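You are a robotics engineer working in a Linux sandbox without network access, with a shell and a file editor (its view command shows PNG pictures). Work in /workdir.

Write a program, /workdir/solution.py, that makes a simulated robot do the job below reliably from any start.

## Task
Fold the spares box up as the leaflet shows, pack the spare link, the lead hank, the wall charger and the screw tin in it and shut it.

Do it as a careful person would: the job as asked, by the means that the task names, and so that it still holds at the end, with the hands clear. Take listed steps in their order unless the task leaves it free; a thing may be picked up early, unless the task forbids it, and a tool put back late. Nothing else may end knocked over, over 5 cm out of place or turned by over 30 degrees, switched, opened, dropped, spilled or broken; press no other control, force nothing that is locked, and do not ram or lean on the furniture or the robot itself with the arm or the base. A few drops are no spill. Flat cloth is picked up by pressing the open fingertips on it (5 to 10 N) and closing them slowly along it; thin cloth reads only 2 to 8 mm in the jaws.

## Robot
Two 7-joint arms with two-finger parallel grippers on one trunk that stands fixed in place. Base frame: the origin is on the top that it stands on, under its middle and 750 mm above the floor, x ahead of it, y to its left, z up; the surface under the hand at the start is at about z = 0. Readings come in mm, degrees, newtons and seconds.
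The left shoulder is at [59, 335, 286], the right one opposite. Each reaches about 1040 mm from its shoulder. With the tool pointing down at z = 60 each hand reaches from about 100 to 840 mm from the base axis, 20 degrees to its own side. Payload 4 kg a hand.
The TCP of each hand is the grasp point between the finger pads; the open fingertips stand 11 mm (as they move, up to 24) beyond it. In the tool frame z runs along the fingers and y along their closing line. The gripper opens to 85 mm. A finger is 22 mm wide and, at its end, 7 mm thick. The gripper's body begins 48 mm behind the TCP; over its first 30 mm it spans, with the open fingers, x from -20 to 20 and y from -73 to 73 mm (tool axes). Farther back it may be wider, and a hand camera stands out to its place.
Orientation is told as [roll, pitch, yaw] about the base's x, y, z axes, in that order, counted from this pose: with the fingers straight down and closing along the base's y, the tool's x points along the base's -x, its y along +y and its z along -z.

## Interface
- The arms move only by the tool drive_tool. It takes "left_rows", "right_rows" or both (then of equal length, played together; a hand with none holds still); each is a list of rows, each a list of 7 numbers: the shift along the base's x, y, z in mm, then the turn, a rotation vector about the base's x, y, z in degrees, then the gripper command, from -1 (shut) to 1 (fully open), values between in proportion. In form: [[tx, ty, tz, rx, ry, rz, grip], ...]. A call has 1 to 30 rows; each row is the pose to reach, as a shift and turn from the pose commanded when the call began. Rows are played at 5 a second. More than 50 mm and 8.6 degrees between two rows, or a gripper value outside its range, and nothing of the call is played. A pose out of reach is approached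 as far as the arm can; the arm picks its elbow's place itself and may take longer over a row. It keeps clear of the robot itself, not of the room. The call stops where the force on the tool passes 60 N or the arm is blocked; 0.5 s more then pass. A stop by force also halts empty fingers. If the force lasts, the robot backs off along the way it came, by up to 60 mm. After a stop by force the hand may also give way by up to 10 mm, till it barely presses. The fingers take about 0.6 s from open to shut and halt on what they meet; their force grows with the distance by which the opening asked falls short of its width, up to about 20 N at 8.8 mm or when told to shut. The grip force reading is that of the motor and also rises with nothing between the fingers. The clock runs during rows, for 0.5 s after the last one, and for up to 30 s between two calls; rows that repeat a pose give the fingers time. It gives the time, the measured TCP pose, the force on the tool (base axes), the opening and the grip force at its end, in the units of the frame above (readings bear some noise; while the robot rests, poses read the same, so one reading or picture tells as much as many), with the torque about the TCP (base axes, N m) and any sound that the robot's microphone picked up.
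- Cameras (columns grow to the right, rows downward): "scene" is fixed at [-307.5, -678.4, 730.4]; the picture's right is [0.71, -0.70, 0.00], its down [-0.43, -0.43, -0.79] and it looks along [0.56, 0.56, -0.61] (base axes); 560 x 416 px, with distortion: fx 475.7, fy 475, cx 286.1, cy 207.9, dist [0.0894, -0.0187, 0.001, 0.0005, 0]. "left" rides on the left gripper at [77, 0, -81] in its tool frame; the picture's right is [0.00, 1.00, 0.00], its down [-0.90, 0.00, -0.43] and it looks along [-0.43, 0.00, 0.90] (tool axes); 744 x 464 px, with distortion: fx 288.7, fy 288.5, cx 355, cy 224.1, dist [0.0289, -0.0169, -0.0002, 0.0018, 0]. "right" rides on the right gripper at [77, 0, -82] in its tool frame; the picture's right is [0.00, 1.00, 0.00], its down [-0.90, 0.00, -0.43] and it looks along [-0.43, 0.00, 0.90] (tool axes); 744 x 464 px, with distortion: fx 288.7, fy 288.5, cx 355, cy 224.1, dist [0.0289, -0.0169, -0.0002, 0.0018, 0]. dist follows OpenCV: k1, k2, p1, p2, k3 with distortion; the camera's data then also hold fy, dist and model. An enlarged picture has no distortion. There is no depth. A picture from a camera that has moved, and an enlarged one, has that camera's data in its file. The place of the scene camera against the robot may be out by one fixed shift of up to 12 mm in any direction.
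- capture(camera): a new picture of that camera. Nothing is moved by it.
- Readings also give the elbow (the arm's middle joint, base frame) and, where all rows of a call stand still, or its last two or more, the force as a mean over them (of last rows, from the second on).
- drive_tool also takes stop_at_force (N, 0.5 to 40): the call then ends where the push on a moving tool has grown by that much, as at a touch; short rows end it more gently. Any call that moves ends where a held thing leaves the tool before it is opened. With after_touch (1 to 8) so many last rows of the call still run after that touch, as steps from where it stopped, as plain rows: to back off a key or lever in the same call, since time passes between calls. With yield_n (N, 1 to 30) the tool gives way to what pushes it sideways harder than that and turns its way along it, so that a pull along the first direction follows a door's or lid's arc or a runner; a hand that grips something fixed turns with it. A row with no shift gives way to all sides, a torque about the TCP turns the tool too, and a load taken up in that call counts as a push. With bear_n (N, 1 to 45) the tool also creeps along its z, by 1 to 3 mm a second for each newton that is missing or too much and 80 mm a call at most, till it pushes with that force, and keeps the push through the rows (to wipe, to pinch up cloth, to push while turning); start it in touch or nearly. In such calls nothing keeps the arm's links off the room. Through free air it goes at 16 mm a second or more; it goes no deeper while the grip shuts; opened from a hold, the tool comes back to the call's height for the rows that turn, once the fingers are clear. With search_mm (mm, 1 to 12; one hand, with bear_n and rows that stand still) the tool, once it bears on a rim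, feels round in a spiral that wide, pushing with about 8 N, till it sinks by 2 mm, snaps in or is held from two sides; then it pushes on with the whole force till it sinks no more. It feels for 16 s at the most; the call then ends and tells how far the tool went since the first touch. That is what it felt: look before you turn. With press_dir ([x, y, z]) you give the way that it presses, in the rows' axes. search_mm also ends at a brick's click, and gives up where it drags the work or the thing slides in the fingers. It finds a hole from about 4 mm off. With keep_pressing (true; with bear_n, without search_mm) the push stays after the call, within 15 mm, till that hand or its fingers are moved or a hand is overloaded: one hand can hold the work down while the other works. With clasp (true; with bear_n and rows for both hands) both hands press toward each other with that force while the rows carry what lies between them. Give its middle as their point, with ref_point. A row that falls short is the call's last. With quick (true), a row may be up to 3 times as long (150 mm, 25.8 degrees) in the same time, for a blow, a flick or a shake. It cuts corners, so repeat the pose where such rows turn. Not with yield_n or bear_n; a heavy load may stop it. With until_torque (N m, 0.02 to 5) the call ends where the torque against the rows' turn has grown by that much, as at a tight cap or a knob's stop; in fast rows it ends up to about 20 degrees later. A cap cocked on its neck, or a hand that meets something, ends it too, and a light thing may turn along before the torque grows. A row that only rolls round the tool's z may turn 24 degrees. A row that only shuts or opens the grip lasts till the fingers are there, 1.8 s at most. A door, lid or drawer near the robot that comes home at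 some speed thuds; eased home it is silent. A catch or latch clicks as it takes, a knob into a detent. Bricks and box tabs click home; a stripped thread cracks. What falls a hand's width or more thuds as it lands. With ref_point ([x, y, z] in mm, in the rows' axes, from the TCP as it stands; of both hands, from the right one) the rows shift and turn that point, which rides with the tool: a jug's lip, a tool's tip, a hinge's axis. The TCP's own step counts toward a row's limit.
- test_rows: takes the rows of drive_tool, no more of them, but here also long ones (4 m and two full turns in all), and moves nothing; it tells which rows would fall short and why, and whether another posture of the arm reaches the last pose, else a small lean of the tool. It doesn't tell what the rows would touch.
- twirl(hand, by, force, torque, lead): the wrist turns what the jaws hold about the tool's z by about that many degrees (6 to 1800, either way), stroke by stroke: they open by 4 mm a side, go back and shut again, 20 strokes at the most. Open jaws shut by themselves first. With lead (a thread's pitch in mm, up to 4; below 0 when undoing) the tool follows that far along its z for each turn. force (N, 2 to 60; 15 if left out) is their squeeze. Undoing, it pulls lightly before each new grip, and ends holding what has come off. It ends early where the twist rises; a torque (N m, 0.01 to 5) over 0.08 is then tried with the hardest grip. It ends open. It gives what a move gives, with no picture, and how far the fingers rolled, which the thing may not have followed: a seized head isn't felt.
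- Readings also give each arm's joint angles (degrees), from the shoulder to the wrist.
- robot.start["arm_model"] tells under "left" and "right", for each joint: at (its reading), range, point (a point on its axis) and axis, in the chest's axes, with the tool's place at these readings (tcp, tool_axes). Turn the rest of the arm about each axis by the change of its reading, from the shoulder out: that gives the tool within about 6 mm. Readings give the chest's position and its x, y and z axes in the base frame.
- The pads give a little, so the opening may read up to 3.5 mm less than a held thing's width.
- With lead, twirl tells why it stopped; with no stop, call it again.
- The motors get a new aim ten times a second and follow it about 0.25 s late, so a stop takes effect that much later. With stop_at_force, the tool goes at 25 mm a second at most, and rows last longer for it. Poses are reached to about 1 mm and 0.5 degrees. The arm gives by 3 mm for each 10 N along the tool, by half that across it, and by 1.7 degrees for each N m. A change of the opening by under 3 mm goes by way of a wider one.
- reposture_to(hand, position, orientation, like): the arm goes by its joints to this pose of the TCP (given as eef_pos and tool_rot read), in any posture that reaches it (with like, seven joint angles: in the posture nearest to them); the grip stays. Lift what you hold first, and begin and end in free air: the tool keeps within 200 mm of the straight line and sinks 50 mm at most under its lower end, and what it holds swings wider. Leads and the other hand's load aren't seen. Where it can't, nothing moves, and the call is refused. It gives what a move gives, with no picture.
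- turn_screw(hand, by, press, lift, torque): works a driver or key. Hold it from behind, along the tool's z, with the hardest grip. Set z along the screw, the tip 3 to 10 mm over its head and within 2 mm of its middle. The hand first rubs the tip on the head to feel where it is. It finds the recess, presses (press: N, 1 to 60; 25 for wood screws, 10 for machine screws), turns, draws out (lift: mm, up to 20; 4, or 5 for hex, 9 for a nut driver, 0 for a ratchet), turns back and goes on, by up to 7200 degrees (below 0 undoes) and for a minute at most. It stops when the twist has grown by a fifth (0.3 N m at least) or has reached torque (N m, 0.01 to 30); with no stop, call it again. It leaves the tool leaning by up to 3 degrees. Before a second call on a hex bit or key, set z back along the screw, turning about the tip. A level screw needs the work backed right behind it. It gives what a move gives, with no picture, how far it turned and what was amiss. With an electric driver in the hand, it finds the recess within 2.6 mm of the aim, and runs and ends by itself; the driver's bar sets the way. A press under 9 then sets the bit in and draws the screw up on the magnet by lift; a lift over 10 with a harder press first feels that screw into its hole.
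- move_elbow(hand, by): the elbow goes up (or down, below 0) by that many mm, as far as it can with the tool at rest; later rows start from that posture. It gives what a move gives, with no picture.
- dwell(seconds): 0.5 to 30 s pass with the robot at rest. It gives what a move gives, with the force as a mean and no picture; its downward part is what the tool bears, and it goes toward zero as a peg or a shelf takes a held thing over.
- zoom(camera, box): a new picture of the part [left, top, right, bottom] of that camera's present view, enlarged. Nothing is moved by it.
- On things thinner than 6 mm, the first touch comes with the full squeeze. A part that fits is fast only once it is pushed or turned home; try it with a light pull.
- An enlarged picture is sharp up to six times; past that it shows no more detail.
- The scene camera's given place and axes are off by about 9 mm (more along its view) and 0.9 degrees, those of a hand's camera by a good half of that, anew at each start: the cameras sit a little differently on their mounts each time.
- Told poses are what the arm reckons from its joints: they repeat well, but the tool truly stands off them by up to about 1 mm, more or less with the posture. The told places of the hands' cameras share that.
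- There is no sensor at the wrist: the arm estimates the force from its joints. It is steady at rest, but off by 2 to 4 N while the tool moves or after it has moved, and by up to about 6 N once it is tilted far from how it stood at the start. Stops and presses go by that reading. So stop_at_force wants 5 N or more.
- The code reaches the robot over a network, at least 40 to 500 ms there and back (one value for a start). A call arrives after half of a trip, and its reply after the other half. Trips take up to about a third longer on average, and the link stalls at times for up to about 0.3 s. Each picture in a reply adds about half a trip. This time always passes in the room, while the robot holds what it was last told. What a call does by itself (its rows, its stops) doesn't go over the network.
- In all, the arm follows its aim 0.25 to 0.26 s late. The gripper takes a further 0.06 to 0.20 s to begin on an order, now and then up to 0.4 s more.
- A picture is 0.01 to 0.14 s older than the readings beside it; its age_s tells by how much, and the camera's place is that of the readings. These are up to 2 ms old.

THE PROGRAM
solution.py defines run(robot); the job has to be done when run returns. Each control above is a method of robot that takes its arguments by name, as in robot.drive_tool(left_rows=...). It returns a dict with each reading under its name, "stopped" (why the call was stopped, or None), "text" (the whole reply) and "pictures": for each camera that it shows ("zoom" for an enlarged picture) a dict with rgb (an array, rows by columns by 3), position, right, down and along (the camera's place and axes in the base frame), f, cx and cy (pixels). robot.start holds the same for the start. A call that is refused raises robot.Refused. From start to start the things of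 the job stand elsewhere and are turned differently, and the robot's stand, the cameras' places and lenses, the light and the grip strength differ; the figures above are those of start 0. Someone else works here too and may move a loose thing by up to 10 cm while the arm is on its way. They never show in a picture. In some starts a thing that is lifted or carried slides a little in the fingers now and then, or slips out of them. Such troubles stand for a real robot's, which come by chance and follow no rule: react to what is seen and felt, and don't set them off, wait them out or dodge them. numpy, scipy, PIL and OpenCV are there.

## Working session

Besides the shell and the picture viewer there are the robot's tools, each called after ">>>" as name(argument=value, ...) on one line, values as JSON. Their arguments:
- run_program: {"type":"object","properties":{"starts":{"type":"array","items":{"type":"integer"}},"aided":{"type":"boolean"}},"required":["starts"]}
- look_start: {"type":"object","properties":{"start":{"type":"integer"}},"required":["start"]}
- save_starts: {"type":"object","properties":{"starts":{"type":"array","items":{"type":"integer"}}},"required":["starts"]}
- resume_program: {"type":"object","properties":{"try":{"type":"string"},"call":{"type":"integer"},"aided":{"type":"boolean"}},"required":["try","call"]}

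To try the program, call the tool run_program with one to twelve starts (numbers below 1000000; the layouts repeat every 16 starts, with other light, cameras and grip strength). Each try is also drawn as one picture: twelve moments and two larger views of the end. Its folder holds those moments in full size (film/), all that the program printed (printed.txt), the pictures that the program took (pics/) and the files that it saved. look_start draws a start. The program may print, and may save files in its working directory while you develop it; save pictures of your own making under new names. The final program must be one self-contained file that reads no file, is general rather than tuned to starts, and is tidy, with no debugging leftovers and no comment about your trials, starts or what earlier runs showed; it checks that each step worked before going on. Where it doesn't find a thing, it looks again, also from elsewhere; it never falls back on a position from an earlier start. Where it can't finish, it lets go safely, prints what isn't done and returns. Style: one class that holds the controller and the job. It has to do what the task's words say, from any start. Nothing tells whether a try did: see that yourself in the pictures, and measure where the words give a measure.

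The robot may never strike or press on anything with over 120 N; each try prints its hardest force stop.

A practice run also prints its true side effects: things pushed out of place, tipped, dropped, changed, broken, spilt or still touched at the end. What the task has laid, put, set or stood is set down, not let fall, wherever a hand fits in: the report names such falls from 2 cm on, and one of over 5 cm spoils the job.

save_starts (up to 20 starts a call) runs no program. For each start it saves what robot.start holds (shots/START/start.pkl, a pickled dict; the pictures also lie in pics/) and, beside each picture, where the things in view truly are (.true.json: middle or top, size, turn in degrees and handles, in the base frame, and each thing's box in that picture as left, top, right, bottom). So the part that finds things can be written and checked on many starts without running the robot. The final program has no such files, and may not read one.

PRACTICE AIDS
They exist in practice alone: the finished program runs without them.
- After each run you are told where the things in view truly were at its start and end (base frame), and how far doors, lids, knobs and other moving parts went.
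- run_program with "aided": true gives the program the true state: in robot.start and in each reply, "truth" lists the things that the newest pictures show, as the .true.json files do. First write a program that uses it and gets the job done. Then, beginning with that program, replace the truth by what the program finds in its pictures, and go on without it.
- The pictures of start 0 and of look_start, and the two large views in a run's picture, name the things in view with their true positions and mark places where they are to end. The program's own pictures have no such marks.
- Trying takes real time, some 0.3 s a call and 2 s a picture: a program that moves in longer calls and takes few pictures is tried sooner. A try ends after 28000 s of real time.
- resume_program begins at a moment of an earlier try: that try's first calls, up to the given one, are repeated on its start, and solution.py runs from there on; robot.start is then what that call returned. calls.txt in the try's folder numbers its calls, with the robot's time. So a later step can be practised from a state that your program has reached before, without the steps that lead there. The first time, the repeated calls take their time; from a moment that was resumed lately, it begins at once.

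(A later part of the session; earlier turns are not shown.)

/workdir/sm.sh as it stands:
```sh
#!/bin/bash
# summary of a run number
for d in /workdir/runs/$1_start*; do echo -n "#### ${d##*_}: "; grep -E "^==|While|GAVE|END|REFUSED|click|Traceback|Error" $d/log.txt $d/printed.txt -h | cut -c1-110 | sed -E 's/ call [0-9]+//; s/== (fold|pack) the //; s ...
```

>>> run_program(starts=[49,53,54,55,56,60,61,62], aided=true)

```text
start 49: the program ran to its end; ended at 1403 s after 533 calls; force stops 0; side effects: none; picture: runs/080_start49/film.png
truly, at the start (base frame, mm): spares box middle [195.0, 44.0, 2.0], turned -90.0 degrees; spare link middle [9.0, 217.0, 8.0], turned 17.0 degrees; spares box inside top [196.0, 44.0, 3.0], turned -90.0 degrees; lead hank middle [255.0, 259.0, 11.0], turned 26.0 degrees; wall charger middle [68.0, -147.0, 11.0], turned -50.0 degrees; screw tin middle [149.0, -161.0, 9.0], turned -74.0 degrees; spares box left lid wing middle [364.0, 149.0, 2.0], turned to 0.0 degrees (shut 90.0, open 0.0); spares box right lid wing middle [363.0, -63.0, 2.0], turned to 0.0 degrees (shut 90.0, open 0.0); spares box left back ear middle [280.0, 159.0, 2.0], turned to 0.0 degrees (shut 90.0, open 0.0); spares box lid middle [361.0, 43.0, 2.0], turned to -0.0 degrees (shut 90.0, open 0.0); spares box right back ear middle [279.0, -72.0, 2.0], turned to 0.0 degrees (shut 90.0, open 0.0); spares box lid flap middle [437.0, 43.0, 2.0], turned to 0.0 degrees (shut 90.0, open 0.0); spares box back wall middle [280.0, 44.0, 2.0], turned to -0.0 degrees (shut 90.0, open 0.0); box leaflet middle [340.0, -305.0, 133.0], turned -92.0 degrees; spares box left side middle [195.0, 160.0, 2.0], turned to 0.0 degrees (shut 90.0, open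 0.0); spares box right side middle [194.0, -71.0, 2.0], turned to 0.0 degrees (shut 90.0, open 0.0)
truly, at the end (base frame, mm): spares box middle [199.0, 35.0, 2.0], turned -90.0 degrees; spares box inside top [201.0, 35.0, 3.0], turned -90.0 degrees; box leaflet middle [340.0, -305.0, 133.0], turned -92.0 degrees; spares box left lid wing middle [201.0, 128.0, 25.0], turned to 86.8 degrees (shut 90.0, open 0.0); spares box left side middle [199.0, 132.0, 21.0], turned to 88.9 degrees (shut 90.0, open 0.0); spares box lid middle [204.0, 35.0, 39.0], turned to 89.9 degrees (shut 90.0, open 0.0); spares box right lid wing middle [201.0, -58.0, 25.0], turned to 86.8 degrees (shut 90.0, open 0.0); spares box right side middle [199.0, -62.0, 21.0], turned to 88.8 degrees (shut 90.0, open 0.0); spares box wall top middle [136.0, 35.0, 40.0], turned to 87.9 degrees (shut 90.0, open 0.0); spares box right back ear middle [262.0, -40.0, 21.0], turned to 90.1 degrees (shut 90.0, open 0.0); spares box lid flap middle [143.0, 35.0, 23.0], turned to 91.0 degrees (shut 90.0, open 0.0); spares box back wall middle [266.0, 35.0, 21.0], turned to 90.7 degrees (shut 90.0, open 0.0); spares box right front ear middle [136.0, -39.0, 21.0], turned to 89.5 degrees (shut 90.0, open 0.0); spares box inner wall middle [140.0, 35.0, 21.0], turned to 91.0 degrees (shut 90.0, open 0.0); spares box front wall middle [132.0, 35.0, 21.0], turned to 89.2 degrees (shut 90.0, open 0.0)
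truly, parts that move: spares box left lid wing turns from 90 (shut) to 0 (open) degrees: 0 at the start, 0 to 94.3 on the way, 86.8 at the end; spares box right lid wing turns from 90 (shut) to 0 (open) degrees: 0 at the start, 0 to 89.7 on the way, 86.8 at the end; spares box left back ear turns from 90 (shut) to 0 (open) degrees: 0 at the start, -75.3 to 172 on the way, 90.2 at the end; spares box lid turns from 90 (shut) to 0 (open) degrees: -0 at the start, -0.3 to 89.9 on the way, 89.9 at the end; spares box right back ear turns from 90 (shut) to 0 (open) degrees: 0 at the start, -74.6 to 172 on the way, 90.1 at the end; spares box lid flap turns from 90 (shut) to 0 (open) degrees: 0 at the start, 0 to 172 on the way, 91 at the end; spares box back wall turns from 90 (shut) to 0 (open) degrees: -0 at the start, -0.4 to 90.7 on the way, 90.7 at the end; spares box left side turns from 90 (shut) to 0 (open) degrees: 0 at the start, 0 to 160.5 on the way, 88.9 at the end

start 53: the program ran to its end; ended at 1302 s after 533 calls; force stops 0; side effects: none; picture: runs/080_start53/film.png
truly, at the start (base frame, mm): spares box middle [164.0, -36.0, 2.0], turned -86.0 degrees; spare link middle [17.0, 155.0, 8.0], turned -31.0 degrees; spares box inside top [166.0, -36.0, 3.0], turned -86.0 degrees; lead hank middle [310.0, 140.0, 11.0], turned 21.0 degrees; wall charger middle [10.0, -181.0, 11.0], turned -79.0 degrees; screw tin middle [208.0, -211.0, 9.0], turned -80.0 degrees; box leaflet middle [358.0, -374.0, 133.0], turned -88.0 degrees; spares box left lid wing middle [325.0, 81.0, 2.0], turned to 0.0 degrees (shut 90.0, open 0.0); spares box lid flap middle [406.0, -20.0, 2.0], turned to 0.0 degrees (shut 90.0, open 0.0); spares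 box lid middle [330.0, -25.0, 2.0], turned to -0.0 degrees (shut 90.0, open 0.0); spares box left back ear middle [241.0, 84.0, 2.0], turned to 0.0 degrees (shut 90.0, open 0.0); spares box right lid wing middle [340.0, -131.0, 2.0], turned to 0.0 degrees (shut 90.0, open 0.0); spares box right back ear middle [257.0, -146.0, 2.0], turned to 0.0 degrees (shut 90.0, open 0.0); spares box back wall middle [249.0, -30.0, 2.0], turned to -0.0 degrees (shut 90.0, open 0.0); spares box left side middle [156.0, 79.0, 2.0], turned to 0.0 degrees (shut 90.0, open 0.0); spares box right side middle [172.0, -152.0, 2.0], turned to 0.0 degrees (shut 90.0, open 0.0)
truly, at the end (base frame, mm): spares box middle [200.0, 38.0, 2.0], turned -89.0 degrees; spares box inside top [202.0, 38.0, 3.0], turned -89.0 degrees; spares box left lid wing middle [200.0, 130.0, 24.0], turned to 86.9 degrees (shut 90.0, open 0.0); spares box left side middle [198.0, 134.0, 21.0], turned to 89.1 degrees (shut 90.0, open 0.0); spares box lid middle [204.0, 38.0, 38.0], turned to 90.4 degrees (shut 90.0, open 0.0); spares box right lid wing middle [204.0, -55.0, 24.0], turned to 86.9 degrees (shut 90.0, open 0.0); spares box right side middle [202.0, -59.0, 21.0], turned to 89.2 degrees (shut 90.0, open 0.0); spares box wall top middle [136.0, 36.0, 40.0], turned to 90.2 degrees (shut 90.0, open 0.0); box leaflet middle [358.0, -374.0, 133.0], turned -88.0 degrees; spares box back wall middle [266.0, 39.0, 21.0], turned to 90.7 degrees (shut 90.0, open 0.0); spares box lid flap middle [144.0, 36.0, 22.0], turned to 90.9 degrees (shut 90.0, open 0.0); spares box right back ear middle [265.0, -36.0, 21.0], turned to 90.1 degrees (shut 90.0, open 0.0); spares box inner wall middle [140.0, 36.0, 21.0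], turned to 88.7 degrees (shut 90.0, open 0.0); spares box right front ear middle [138.0, -37.0, 21.0], turned to 89.5 degrees (shut 90.0, open 0.0); spares box front wall middle [133.0, 36.0, 21.0], turned to 89.2 degrees (shut 90.0, open 0.0)
truly, parts that move: spares box left lid wing turns from 90 (shut) to 0 (open) degrees: 0 at the start, 0 to 98.9 on the way, 86.9 at the end; spares box lid flap turns from 90 (shut) to 0 (open) degrees: 0 at the start, -0.6 to 172 on the way, 90.9 at the end; spares box lid turns from 90 (shut) to 0 (open) degrees: -0 at the start, -0.2 to 90.4 on the way, 90.4 at the end; spares box left back ear turns from 90 (shut) to 0 (open) degrees: 0 at the start, -78 to 172 on the way, 90.3 at the end; spares box right lid wing turns from 90 (shut) to 0 (open) degrees: 0 at the start, 0 to 90.4 on the way, 86.9 at the end; spares box right back ear turns from 90 (shut) to 0 (open) degrees: 0 at the start, -77.5 to 172 on the way, 90.1 at the end; spares box back wall turns from 90 (shut) to 0 (open) degrees: -0 at the start, -0.4 to 90.7 on the way, 90.7 at the end; spares box left side turns from 90 (shut) to 0 (open) degrees: 0 at the start, 0 to 160.7 on the way, 89.1 at the end

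start 54: the program ran to its end; ended at 1344 s after 552 calls; force stops 0; side effects: none; picture: runs/080_start54/film.png
truly, at the start (base frame, mm): spares box middle [188.0, -25.0, 2.0], turned -79.0 degrees; lead hank middle [211.0, 175.0, 11.0], turned 20.0 degrees; wall charger middle [30.0, -238.0, 11.0], turned -109.0 degrees; screw tin middle [181.0, -269.0, 9.0], turned -112.0 degrees; box leaflet middle [327.0, -409.0, 133.0], turned -91.0 degrees; spares box lid middle [351.0, 6.0, 2.0], turned to -0.0 degrees (shut 90.0, open 0.0); spares box lid flap middle [426.0, 20.0, 2.0], turned to 0.0 degrees (shut 90.0, open 0.0); spares box left lid wing middle [334.0, 111.0, 2.0], turned to 0.0 degrees (shut 90.0, open 0.0); spares box back wall middle [272.0, -9.0, 2.0], turned to -0.0 degrees (shut 90.0, open 0.0); spares box right lid wing middle [373.0, -97.0, 2.0], turned to 0.0 degrees (shut 90.0, open 0.0); spares box left back ear middle [250.0, 105.0, 2.0], turned to 0.0 degrees (shut 90.0, open 0.0); spares box right back ear middle [293.0, -122.0, 2.0], turned to 0.0 degrees (shut 90.0, open 0.0); spares box left side middle [166.0, 89.0, 2.0], turned to 0.0 degrees (shut 90.0, open 0.0); spares box right side middle [209.0, -138.0, 2.0], turned to 0.0 degrees (shut 90.0, open 0.0); spares box front wall middle [103.0, -40.0, 2.0], turned to -0.0 degrees (shut 90.0, open 0.0); spares box left front ear middle [81.0, 73.0, 2.0], turned to 0.0 degrees (shut 90.0, open 0.0)
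truly, at the end (base frame, mm): spares box middle [199.0, 36.0, 2.0], turned -90.0 degrees; spares box inside top [201.0, 36.0, 3.0], turned -90.0 degrees; spares box left lid wing middle [201.0, 129.0, 25.0], turned to 86.8 degrees (shut 90.0, open 0.0); spares box left side middle [198.0, 133.0, 21.0], turned to 88.8 degrees (shut 90.0, open 0.0); spares box lid middle [203.0, 36.0, 39.0], turned to 89.8 degrees (shut 90.0, open 0.0); spares box right lid wing middle [201.0, -57.0, 25.0], turned to 86.9 degrees (shut 90.0, open 0.0); spares box right side middle [199.0, -61.0, 21.0], turned to 89.3 degrees (shut 90.0, open 0.0); spares box wall top middle [135.0, 36.0, 40.0], turned to 87.9 degrees (shut 90.0, open 0.0); spares box right back ear middle [262.0, -39.0, 21.0], turned to 90.1 degrees (shut 90.0, open 0.0); box leaflet middle [327.0, -409.0, 133.0], turned -91.0 degrees; spares box lid flap middle [142.0, 36.0, 24.0], turned to 91.0 degrees (shut 90.0, open 0.0); spares box back wall middle [265.0, 36.0, 21.0], turned to 90.7 degrees (shut 90.0, open 0.0); spares box right front ear middle [136.0, -38.0, 21.0], turned to 89.5 degrees (shut 90.0, open 0.0); spares box inner wall middle [139.0, 36.0, 21.0], turned to 91.0 degrees (shut 90.0, open 0.0); spares box front wall middle [132.0, 36.0, 21.0], turned to 89.2 degrees (shut 90.0, open 0.0)
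truly, parts that move: spares box lid turns from 90 (shut) to 0 (open) degrees: -0 at the start, -0.2 to 89.8 on the way, 89.8 at the end; spares box lid flap turns from 90 (shut) to 0 (open) degrees: 0 at the start, 0 to 172 on the way, 91 at the end; spares box left lid wing turns from 90 (shut) to 0 (open) degrees: 0 at the start, 0 to 94.9 on the way, 86.8 at the end; spares box back wall turns from 90 (shut) to 0 (open) degrees: -0 at the start, -0.3 to 90.7 on the way, 90.7 at the end; spares box right lid wing turns from 90 (shut) to 0 (open) degrees: 0 at the start, 0 to 95.3 on the way, 86.9 at the end; spares box left back ear turns from 90 (shut) to 0 (open) degrees: 0 at the start, -74 to 172 on the way, 90.1 at the end; spares box right back ear turns from 90 (shut) to 0 (open) degrees: 0 at the start, -77.9 to 172 on the way, 90.1 at the end; spares box left side turns from 90 (shut) to 0 (open) degrees: 0 at the start, 0 to 160.3 on the way, 88.8 at the end

start 55: the program ran to its end; ended at 1297 s after 530 calls; force stops 0; side effects: none; picture: runs/080_start55/film.png
truly, at the start (base frame, mm): spares box middle [188.0, 3.0, 2.0], turned -80.0 degrees; spare link middle [84.0, 210.0, 8.0], turned -21.0 degrees; spares box inside top [189.0, 3.0, 3.0], turned -80.0 degrees; lead hank middle [200.0, 197.0, 11.0], turned -1.0 degrees; wall charger middle [36.0, -210.0, 11.0], turned -76.0 degrees; screw tin middle [106.0, -252.0, 9.0], turned -118.0 degrees; box leaflet middle [358.0, -408.0, 133.0], turned -90.0 degrees; spares box right lid wing middle [372.0, -74.0, 2.0], turned to 0.0 degrees (shut 90.0, open 0.0); spares box lid flap middle [427.0, 43.0, 2.0], turned to 0.0 degrees (shut 90.0, open 0.0); spares box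 left lid wing middle [337.0, 135.0, 2.0], turned to 0.0 degrees (shut 90.0, open 0.0); spares box right back ear middle [291.0, -97.0, 2.0], turned to 0.0 degrees (shut 90.0, open 0.0); spares box lid middle [352.0, 30.0, 2.0], turned to -0.0 degrees (shut 90.0, open 0.0); spares box left back ear middle [252.0, 130.0, 2.0], turned to 0.0 degrees (shut 90.0, open 0.0); spares box right side middle [207.0, -111.0, 2.0], turned to 0.0 degrees (shut 90.0, open 0.0); spares box back wall middle [272.0, 17.0, 2.0], turned to -0.0 degrees (shut 90.0, open 0.0); spares box right front ear middle [122.0, -126.0, 2.0], turned to 0.0 degrees (shut 90.0, open 0.0)
truly, at the end (base frame, mm): spares box middle [200.0, 35.0, 2.0], turned -89.0 degrees; spares box inside top [202.0, 35.0, 3.0], turned -89.0 degrees; spares box left lid wing middle [201.0, 128.0, 25.0], turned to 86.8 degrees (shut 90.0, open 0.0); spares box left side middle [199.0, 132.0, 21.0], turned to 88.8 degrees (shut 90.0, open 0.0); spares box lid middle [205.0, 35.0, 39.0], turned to 89.9 degrees (shut 90.0, open 0.0); spares box right lid wing middle [204.0, -57.0, 25.0], turned to 86.9 degrees (shut 90.0, open 0.0); spares box right side middle [201.0, -61.0, 21.0], turned to 89.2 degrees (shut 90.0, open 0.0); spares box wall top middle [137.0, 35.0, 40.0], turned to 88.2 degrees (shut 90.0, open 0.0); spares box right back ear middle [264.0, -39.0, 21.0], turned to 90.1 degrees (shut 90.0, open 0.0); spares box lid flap middle [144.0, 35.0, 24.0], turned to 90.6 degrees (shut 90.0, open 0.0); spares box back wall middle [267.0, 36.0, 21.0], turned to 90.7 degrees (shut 90.0, open 0.0); spares box right front ear middle [138.0, -39.0, 21.0], turned to 89.5 degrees (shut 90.0, open 0.0); spares box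 inner wall middle [141.0, 35.0, 21.0], turned to 90.8 degrees (shut 90.0, open 0.0); spares box front wall middle [133.0, 35.0, 21.0], turned to 89.2 degrees (shut 90.0, open 0.0); box leaflet middle [358.0, -408.0, 133.0], turned -90.0 degrees
truly, parts that move: spares box right lid wing turns from 90 (shut) to 0 (open) degrees: 0 at the start, 0 to 93.1 on the way, 86.9 at the end; spares box lid flap turns from 90 (shut) to 0 (open) degrees: 0 at the start, 0 to 172 on the way, 90.6 at the end; spares box left lid wing turns from 90 (shut) to 0 (open) degrees: 0 at the start, 0 to 100.1 on the way, 86.8 at the end; spares box right back ear turns from 90 (shut) to 0 (open) degrees: 0 at the start, -77.8 to 172 on the way, 90.1 at the end; spares box lid turns from 90 (shut) to 0 (open) degrees: -0 at the start, -0.2 to 89.9 on the way, 89.9 at the end; spares box left back ear turns from 90 (shut) to 0 (open) degrees: 0 at the start, -74.2 to 172 on the way, 90.1 at the end; spares box right side turns from 90 (shut) to 0 (open) degrees: 0 at the start, 0 to 160.6 on the way, 89.2 at the end; spares box back wall turns from 90 (shut) to 0 (open) degrees: -0 at the start, -0.4 to 90.7 on the way, 90.7 at the end

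start 56: the program ran to its end; ended at 1166 s after 536 calls; force stops 0; side effects: none; picture: runs/080_start56/film.png
truly, at the start (base frame, mm): spares box middle [165.0, -33.0, 2.0], turned -81.0 degrees; lead hank middle [164.0, 216.0, 11.0], turned -6.0 degrees; wall charger middle [7.0, -178.0, 11.0], turned -107.0 degrees; screw tin middle [167.0, -264.0, 9.0], turned -126.0 degrees; box leaflet middle [346.0, -382.0, 133.0], turned -80.0 degrees; spares box lid flap middle [404.0, 6.0, 2.0], turned to 0.0 degrees (shut 90.0, open 0.0); spares box left lid wing middle [314.0, 99.0, 2.0], turned to 0.0 degrees (shut 90.0, open 0.0); spares box lid middle [329.0, -6.0, 2.0], turned to -0.0 degrees (shut 90.0, open 0.0); spares box left back ear middle [230.0, 95.0, 2.0], turned to 0.0 degrees (shut 90.0, open 0.0); spares box back wall middle [250.0, -19.0, 2.0], turned to -0.0 degrees (shut 90.0, open 0.0); spares box right lid wing middle [349.0, -110.0, 2.0], turned to 0.0 degrees (shut 90.0, open 0.0); spares box right back ear middle [267.0, -133.0, 2.0], turned to 0.0 degrees (shut 90.0, open 0.0); spares box left side middle [146.0, 81.0, 2.0], turned to 0.0 degrees (shut 90.0, open 0.0); spares box right side middle [184.0, -147.0, 2.0], turned to 0.0 degrees (shut 90.0, open 0.0); spares box left front ear middle [61.0, 67.0, 2.0], turned to 0.0 degrees (shut 90.0, open 0.0); spares box front wall middle [80.0, -47.0, 2.0], turned to -0.0 degrees (shut 90.0, open 0.0)
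truly, at the end (base frame, mm): spares box middle [210.0, 37.0, 2.0], turned -88.0 degrees; spares box inside top [211.0, 37.0, 3.0], turned -88.0 degrees; spares box left lid wing middle [209.0, 129.0, 25.0], turned to 86.8 degrees (shut 90.0, open 0.0); spares box left side middle [207.0, 133.0, 21.0], turned to 89.1 degrees (shut 90.0, open 0.0); spares box lid middle [214.0, 37.0, 39.0], turned to 89.9 degrees (shut 90.0, open 0.0); spares box right lid wing middle [214.0, -56.0, 25.0], turned to 86.9 degrees (shut 90.0, open 0.0); spares box right side middle [212.0, -60.0, 21.0], turned to 89.2 degrees (shut 90.0, open 0.0); spares box wall top middle [146.0, 35.0, 40.0], turned to 90.3 degrees (shut 90.0, open 0.0); box leaflet middle [346.0, -382.0, 133.0], turned -80.0 degrees; spares box lid flap middle [153.0, 35.0, 23.0], turned to 90.4 degrees (shut 90.0, open 0.0); spares box right front ear middle [148.0, -38.0, 21.0], turned to 89.5 degrees (shut 90.0, open 0.0); spares box inner wall middle [150.0, 35.0, 21.0], turned to 88.7 degrees (shut 90.0, open 0.0); spares box back wall middle [276.0, 39.0, 21.0], turned to 90.7 degrees (shut 90.0, open 0.0); spares box right back ear middle [275.0, -36.0, 21.0], turned to 90.1 degrees (shut 90.0, open 0.0); spares box front wall middle [143.0, 35.0, 21.0], turned to 89.2 degrees (shut 90.0, open 0.0)
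truly, parts that move: spares box lid flap turns from 90 (shut) to 0 (open) degrees: 0 at the start, 0 to 172 on the way, 90.4 at the end; spares box left lid wing turns from 90 (shut) to 0 (open) degrees: 0 at the start, 0 to 92.1 on the way, 86.8 at the end; spares box lid turns from 90 (shut) to 0 (open) degrees: -0 at the start, -0.3 to 89.9 on the way, 89.9 at the end; spares box left back ear turns from 90 (shut) to 0 (open) degrees: 0 at the start, -70 to 172 on the way, 90.1 at the end; spares box back wall turns from 90 (shut) to 0 (open) degrees: -0 at the start, -0.3 to 90.7 on the way, 90.7 at the end; spares box right lid wing turns from 90 (shut) to 0 (open) degrees: 0 at the start, 0 to 96.8 on the way, 86.9 at the end; spares box right back ear turns from 90 (shut) to 0 (open) degrees: 0 at the start, -77.1 to 172 on the way, 90.1 at the end; spares box left side turns from 90 (shut) to 0 (open) degrees: 0 at the start, 0 to 159.3 on the way, 89.1 at the end

start 60: the program ran to its end; ended at 1176 s after 539 calls; force stops 0; side effects: none; picture: runs/080_start60/film.png
truly, at the start (base frame, mm): spares box middle [139.0, -44.0, 2.0], turned -91.0 degrees; spare link middle [150.0, 220.0, 8.0], turned -2.0 degrees; spares box inside top [141.0, -44.0, 3.0], turned -91.0 degrees; lead hank middle [212.0, 143.0, 11.0], turned 4.0 degrees; wall charger middle [32.0, -234.0, 11.0], turned -65.0 degrees; screw tin middle [179.0, -256.0, 9.0], turned -93.0 degrees; box leaflet middle [350.0, -401.0, 133.0], turned -89.0 degrees; spares box left lid wing middle [310.0, 59.0, 2.0], turned to 0.0 degrees (shut 90.0, open 0.0); spares box lid flap middle [382.0, -48.0, 2.0], turned to 0.0 degrees (shut 90.0, open 0.0); spares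 box lid middle [306.0, -47.0, 2.0], turned to -0.0 degrees (shut 90.0, open 0.0); spares box right lid wing middle [306.0, -153.0, 2.0], turned to 0.0 degrees (shut 90.0, open 0.0); spares box left back ear middle [226.0, 70.0, 2.0], turned to 0.0 degrees (shut 90.0, open 0.0); spares box back wall middle [225.0, -45.0, 2.0], turned to -0.0 degrees (shut 90.0, open 0.0); spares box right back ear middle [222.0, -161.0, 2.0], turned to 0.0 degrees (shut 90.0, open 0.0); spares box left side middle [141.0, 72.0, 2.0], turned to 0.0 degrees (shut 90.0, open 0.0); spares box right side middle [138.0, -160.0, 2.0], turned to 0.0 degrees (shut 90.0, open 0.0)
truly, at the end (base frame, mm): spares box middle [200.0, 36.0, 2.0], turned -88.0 degrees; spares box inside top [202.0, 36.0, 3.0], turned -88.0 degrees; spares box left lid wing middle [199.0, 129.0, 25.0], turned to 86.8 degrees (shut 90.0, open 0.0); spares box left side middle [197.0, 133.0, 21.0], turned to 89.1 degrees (shut 90.0, open 0.0); spares box lid middle [204.0, 36.0, 39.0], turned to 90.2 degrees (shut 90.0, open 0.0); spares box right lid wing middle [205.0, -57.0, 25.0], turned to 86.9 degrees (shut 90.0, open 0.0); spares box right side middle [203.0, -61.0, 21.0], turned to 89.4 degrees (shut 90.0, open 0.0); spares box wall top middle [136.0, 34.0, 40.0], turned to 90.8 degrees (shut 90.0, open 0.0); spares box back wall middle [266.0, 38.0, 21.0], turned to 90.7 degrees (shut 90.0, open 0.0); spares box right back ear middle [266.0, -37.0, 21.0], turned to 90.1 degrees (shut 90.0, open 0.0); spares box lid flap middle [143.0, 34.0, 23.0], turned to 90.4 degrees (shut 90.0, open 0.0); spares box right front ear middle [139.0, -39.0, 21.0], turned to 89.5 degrees (shut 90.0, open 0.0); box leaflet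 middle [350.0, -401.0, 133.0], turned -89.0 degrees; spares box inner wall middle [140.0, 34.0, 21.0], turned to 88.1 degrees (shut 90.0, open 0.0); spares box front wall middle [133.0, 34.0, 21.0], turned to 89.2 degrees (shut 90.0, open 0.0)
truly, parts that move: spares box left lid wing turns from 90 (shut) to 0 (open) degrees: 0 at the start, 0 to 87.6 on the way, 86.8 at the end; spares box lid flap turns from 90 (shut) to 0 (open) degrees: 0 at the start, -0.1 to 172 on the way, 90.4 at the end; spares box lid turns from 90 (shut) to 0 (open) degrees: -0 at the start, -0.2 to 90.2 on the way, 90.2 at the end; spares box right lid wing turns from 90 (shut) to 0 (open) degrees: 0 at the start, 0 to 96.6 on the way, 86.9 at the end; spares box left back ear turns from 90 (shut) to 0 (open) degrees: 0 at the start, -78.1 to 172 on the way, 90.1 at the end; spares box back wall turns from 90 (shut) to 0 (open) degrees: -0 at the start, -0.2 to 90.7 on the way, 90.7 at the end; spares box right back ear turns from 90 (shut) to 0 (open) degrees: 0 at the start, -74 to 172 on the way, 90.1 at the end; spares box left side turns from 90 (shut) to 0 (open) degrees: 0 at the start, 0 to 160.7 on the way, 89.1 at the end

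start 61: the program ran to its end; ended at 1358 s after 558 calls; force stops 0; side effects: none; picture: runs/080_start61/film.png
truly, at the start (base frame, mm): spares box middle [190.0, -43.0, 2.0], turned -70.0 degrees; spare link middle [65.0, 154.0, 8.0], turned 12.0 degrees; spares box inside top [192.0, -43.0, 3.0], turned -70.0 degrees; lead hank middle [247.0, 180.0, 11.0], turned 1.0 degrees; wall charger middle [-1.0, -185.0, 11.0], turned -109.0 degrees; box leaflet middle [318.0, -416.0, 133.0], turned -92.0 degrees; spares box lid flap middle [418.0, 39.0, 2.0], turned to 0.0 degrees (shut 90.0, open 0.0); spares box left lid wing middle [313.0, 114.0, 2.0], turned to 0.0 degrees (shut 90.0, open 0.0); spares box lid middle [347.0, 13.0, 2.0], turned to -0.0 degrees (shut 90.0, open 0.0); spares box right lid wing middle [385.0, -86.0, 2.0], turned to 0.0 degrees (shut 90.0, open 0.0); spares box left back ear middle [231.0, 94.0, 2.0], turned to 0.0 degrees (shut 90.0, open 0.0); spares box back wall middle [271.0, -14.0, 2.0], turned to -0.0 degrees (shut 90.0, open 0.0); spares box right back ear middle [310.0, -123.0, 2.0], turned to 0.0 degrees (shut 90.0, open 0.0); spares box right side middle [230.0, -152.0, 2.0], turned to 0.0 degrees (shut 90.0, open 0.0); spares box left side middle [151.0, 65.0, 2.0], turned to 0.0 degrees (shut 90.0, open 0.0); spares box right front ear middle [148.0, -181.0, 2.0], turned to 0.0 degrees (shut 90.0, open 0.0)
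truly, at the end (base frame, mm): spares box middle [201.0, 35.0, 2.0], turned -89.0 degrees; spares box inside top [203.0, 35.0, 3.0], turned -89.0 degrees; spares box left lid wing middle [202.0, 128.0, 25.0], turned to 86.7 degrees (shut 90.0, open 0.0); spares box left side middle [200.0, 132.0, 21.0], turned to 88.8 degrees (shut 90.0, open 0.0); spares box lid middle [206.0, 35.0, 39.0], turned to 89.8 degrees (shut 90.0, open 0.0); spares box right lid wing middle [205.0, -57.0, 25.0], turned to 86.8 degrees (shut 90.0, open 0.0); spares box right side middle [203.0, -62.0, 21.0], turned to 88.9 degrees (shut 90.0, open 0.0); spares box wall top middle [138.0, 34.0, 40.0], turned to 88.4 degrees (shut 90.0, open 0.0); spares box right back ear middle [266.0, -39.0, 21.0], turned to 90.4 degrees (shut 90.0, open 0.0); box leaflet middle [318.0, -416.0, 133.0], turned -92.0 degrees; spares box lid flap middle [145.0, 34.0, 24.0], turned to 90.8 degrees (shut 90.0, open 0.0); spares box back wall middle [268.0, 37.0, 21.0], turned to 90.7 degrees (shut 90.0, open 0.0); spares box right front ear middle [139.0, -39.0, 21.0], turned to 89.5 degrees (shut 90.0, open 0.0); spares box inner wall middle [142.0, 34.0, 21.0], turned to 90.6 degrees (shut 90.0, open 0.0); spares box front wall middle [135.0, 34.0, 21.0], turned to 89.2 degrees (shut 90.0, open 0.0)
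truly, parts that move: spares box lid flap turns from 90 (shut) to 0 (open) degrees: 0 at the start, 0 to 172 on the way, 90.8 at the end; spares box left lid wing turns from 90 (shut) to 0 (open) degrees: 0 at the start, 0 to 94.1 on the way, 86.7 at the end; spares box lid turns from 90 (shut) to 0 (open) degrees: -0 at the start, -0.3 to 89.8 on the way, 89.8 at the end; spares box right lid wing turns from 90 (shut) to 0 (open) degrees: 0 at the start, 0 to 91.1 on the way, 86.8 at the end; spares box left back ear turns from 90 (shut) to 0 (open) degrees: 0 at the start, -77.2 to 172 on the way, 90.1 at the end; spares box back wall turns from 90 (shut) to 0 (open) degrees: -0 at the start, -0.4 to 90.7 on the way, 90.7 at the end; spares box right back ear turns from 90 (shut) to 0 (open) degrees: 0 at the start, -77.3 to 172 on the way, 90.4 at the end; spares box right side turns from 90 (shut) to 0 (open) degrees: 0 at the start, 0 to 160.5 on the way, 88.9 at the end

start 62: the program ran to its end; ended at 1466 s after 565 calls; force stops 0; side effects: none; picture: runs/080_start62/film.png
truly, at the start (base frame, mm): spares box middle [186.0, -5.0, 2.0], turned 84.0 degrees; spare link middle [175.0, -209.0, 8.0], turned -147.0 degrees; spares box inside top [185.0, -4.0, 3.0], turned 84.0 degrees; lead hank middle [20.0, -185.0, 11.0], turned -179.0 degrees; wall charger middle [170.0, 177.0, 11.0], turned 86.0 degrees; screw tin middle [118.0, 194.0, 9.0], turned 92.0 degrees; spares box right front ear middle [285.0, 101.0, 2.0], turned to 0.0 degrees (shut 90.0, open 0.0); spares box inner wall middle [316.0, -19.0, 2.0], turned to 0.0 degrees (shut 90.0, open 0.0); spares box wall top middle [294.0, -16.0, 2.0], turned to -0.0 degrees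 (shut 90.0, open 0.0); spares box front wall middle [272.0, -14.0, 2.0], turned to -0.0 degrees (shut 90.0, open 0.0); spares box right side middle [199.0, 110.0, 2.0], turned to 0.0 degrees (shut 90.0, open 0.0); spares box left front ear middle [260.0, -129.0, 2.0], turned to 0.0 degrees (shut 90.0, open 0.0); spares box left side middle [174.0, -120.0, 2.0], turned to 0.0 degrees (shut 90.0, open 0.0); spares box right back ear middle [114.0, 119.0, 2.0], turned to 0.0 degrees (shut 90.0, open 0.0); spares box back wall middle [101.0, 5.0, 2.0], turned to -0.0 degrees (shut 90.0, open 0.0)
truly, at the end (base frame, mm): spares box middle [209.0, 36.0, 2.0], turned -89.0 degrees; spares box inside top [211.0, 36.0, 3.0], turned -89.0 degrees; spares box left lid wing middle [211.0, 129.0, 25.0], turned to 86.8 degrees (shut 90.0, open 0.0); spares box left side middle [208.0, 133.0, 21.0], turned to 88.8 degrees (shut 90.0, open 0.0); spares box lid middle [214.0, 36.0, 39.0], turned to 89.9 degrees (shut 90.0, open 0.0); spares box right lid wing middle [213.0, -57.0, 25.0], turned to 86.8 degrees (shut 90.0, open 0.0); spares box right side middle [211.0, -61.0, 21.0], turned to 88.9 degrees (shut 90.0, open 0.0); spares box wall top middle [146.0, 35.0, 40.0], turned to 88.7 degrees (shut 90.0, open 0.0); spares box lid flap middle [153.0, 35.0, 24.0], turned to 90.9 degrees (shut 90.0, open 0.0); spares box right back ear middle [273.0, -39.0, 21.0], turned to 90.1 degrees (shut 90.0, open 0.0); spares box right front ear middle [147.0, -38.0, 21.0], turned to 89.5 degrees (shut 90.0, open 0.0); spares box inner wall middle [150.0, 35.0, 21.0], turned to 90.3 degrees (shut 90.0, open 0.0); spares box back wall middle [276.0, 37.0, 21.0], turned to 90.7 degrees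 (shut 90.0, open 0.0); spares box front wall middle [143.0, 35.0, 21.0], turned to 89.2 degrees (shut 90.0, open 0.0); box leaflet middle [-123.0, 339.0, 133.0], turned 89.0 degrees
truly, parts that move: spares box right front ear turns from 90 (shut) to 0 (open) degrees: 0 at the start, -69.1 to 163 on the way, 89.5 at the end; spares box inner wall turns from 90 (shut) to 0 (open) degrees: 0 at the start, 0 to 150 on the way, 90.3 at the end; spares box wall top turns from 90 (shut) to 0 (open) degrees: -0 at the start, -0 to 91.2 on the way, 88.7 at the end; spares box front wall turns from 90 (shut) to 0 (open) degrees: -0 at the start, -0.2 to 90.8 on the way, 89.2 at the end; spares box right side turns from 90 (shut) to 0 (open) degrees: 0 at the start, -0.1 to 159 on the way, 88.9 at the end; spares box left front ear turns from 90 (shut) to 0 (open) degrees: 0 at the start, -61.4 to 163.4 on the way, 89.5 at the end; spares box left side turns from 90 (shut) to 0 (open) degrees: 0 at the start, 0 to 156.7 on the way, 88.8 at the end; spares box right back ear turns from 90 (shut) to 0 (open) degrees: 0 at the start, -69 to 172 on the way, 90.1 at the end
```

```bash
cd /workdir; cp -r src src_bak10; ./sm.sh 080; grep -hE "THINGS" runs/080_start*/log.txt | cut -c1-200 | sort | uniq -c | sort -rn | head -20
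```

```text
#### start49: ......inner wall|front wall|CLICK|..lid flap|spare link|lead hank|wall charger|screw tin|2 back wall|== shut the lid|END calls 533 1402.1 cpu 93 |

#### start53: ......inner wall|front wall|CLICK|..lid flap|spare link|lead hank|wall charger|screw tin|2 back wall|== shut the lid|END calls 533 1301.9 cpu 95 |

#### start54: ......inner wall|front wall|CLICK|..lid flap|spare link|lead hank|wall charger|screw tin|2 back wall|== shut the lid|END calls 552 1343.4 cpu 98 |

#### start55: ......inner wall|front wall|CLICK|..lid flap|spare link|lead hank|wall charger|screw tin|2 back wall|== shut the lid|END calls 530 1296.3 cpu 89 |

#### start56: ......inner wall|front wall|CLICK|..lid flap|spare link|lead hank|wall charger|screw tin|2 back wall|== shut the lid|END calls 536 1165.8 cpu 92 |

#### start60: ......inner wall|front wall|CLICK|..lid flap|spare link|lead hank|wall charger|screw tin|2 back wall|== shut the lid|END calls 539 1176.2 cpu 96 |

#### start61: ......inner wall|front wall|CLICK|..lid flap|spare link|lead hank|wall charger|screw tin|2 back wall|== shut the lid|END calls 558 1357.9 cpu 101 |

#### start62: ......inner wall|front wall|CLICK|..lid flap|spare link|lead hank|wall charger|screw tin|2 back wall|== shut the lid|END calls 565 1465.7 cpu 112 |

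     20   THINGS {'lead hank': array([-2., -5.,  0.])} missing []
     16   THINGS {'lead hank': array([ 0., -4.,  1.])} missing []
     12   THINGS {'spare link': array([-2., -4.,  0.])} missing []
      6   THINGS {'lead hank': array([-2., -5.,  2.])} missing []
      6   THINGS {'lead hank': array([-2., -4.,  0.])} missing []
      3   THINGS {'lead hank': array([-2., -4.,  2.])} missing []
      3   THINGS {'lead hank': array([-1., -5.,  0.])} missing []
      1   THINGS {'spare link': array([-2., -4.,  0.]), 'lead hank': array([-3., -4.,  1.])} missing []
      1   THINGS {'spare link': array([ 1., -4.,  0.]), 'lead hank': array([-2., -5.,  0.])} missing []
      1   THINGS {'lead hank': array([-3., -4.,  1.])} missing []
```

View /workdir/runs/080_start49/film.png

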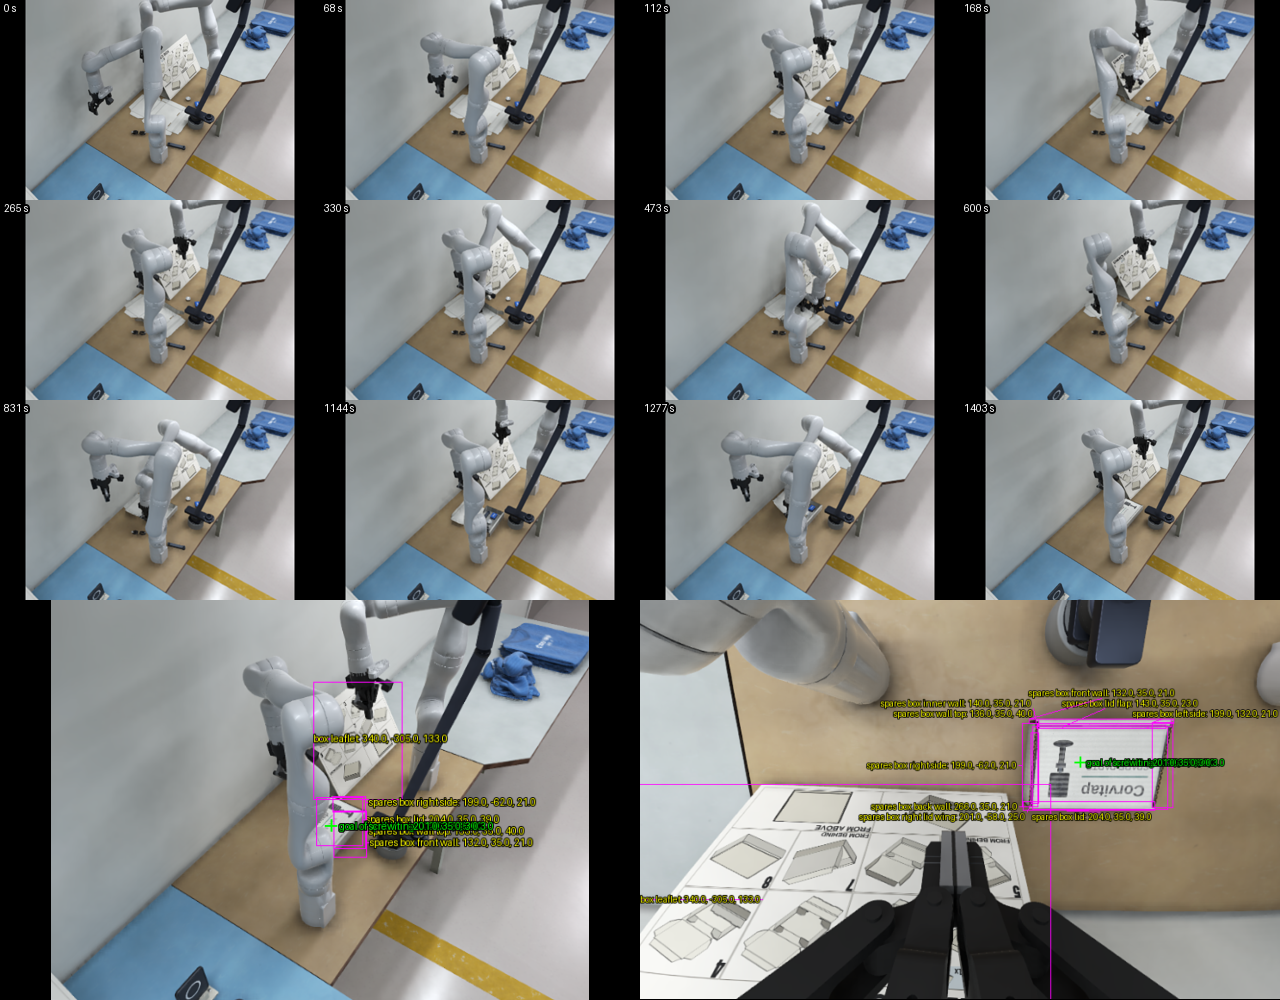

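```bash
cd /workdir; ls; ls src; wc -l src/*.py; cat mk2.sh; cat sm.sh
```

```text
__pycache__
dev
fake.py
lg.sh
mk.sh
mk2.sh
mon.py
off.py
pics
runs
shots
sm.sh
solution.py
src
src_bak1
src_bak10
src_bak2
src_bak3
src_bak4
src_bak5
src_bak6
src_bak7
src_bak8
src_bak9
start0
a_head.py
b_model.py
b_see.py
c_ctl.py
d_ops.py
e_things.py
f_look.py
g_job.py
t1.py
t10.py
t10b.py
t10c.py
t2.py
t3.py
t4.py
t5.py
t6.py
t7.py
t8.py
t9.py
z_dev.py
   290 src/a_head.py
    88 src/b_model.py
   274 src/b_see.py
   398 src/c_ctl.py
   237 src/d_ops.py
   129 src/e_things.py
   101 src/f_look.py
   128 src/g_job.py
     2 src/t1.py
    40 src/t10.py
    15 src/t10b.py
     7 src/t10c.py
    11 src/t2.py
     7 src/t3.py
     4 src/t4.py
    26 src/t5.py
     8 src/t6.py
    14 src/t7.py
    16 src/t8.py
    10 src/t9.py
    99 src/z_dev.py
  1904 total
#!/bin/bash
cd /workdir/src; cat [a-y]_*.py z_dev.py "$@" > ../solution.py; python3 -m pyflakes ../solution.py 2>/dev/null | head
#!/bin/bash
# summary of a run number
for d in /workdir/runs/$1_start*; do echo -n "#### ${d##*_}: "; grep -E "^==|While|GAVE|END|REFUSED|click|Traceback|Error" $d/log.txt $d/printed.txt -h | cut -c1-110 | sed -E 's/ call [0-9]+//; s/== (fold|pack) the //; s/.*click.*/CLICK/; s/While trying to [a-z ]*: /!/; s/\{.*//' | uniq -c | sed -E 's/^ *1 //; s/^ *//' | tr '\n' '|' | sed -E 's/(left|right) (side|back ear|front ear|lid wing)\|/./g' | cut -c1-700; echo; done
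```

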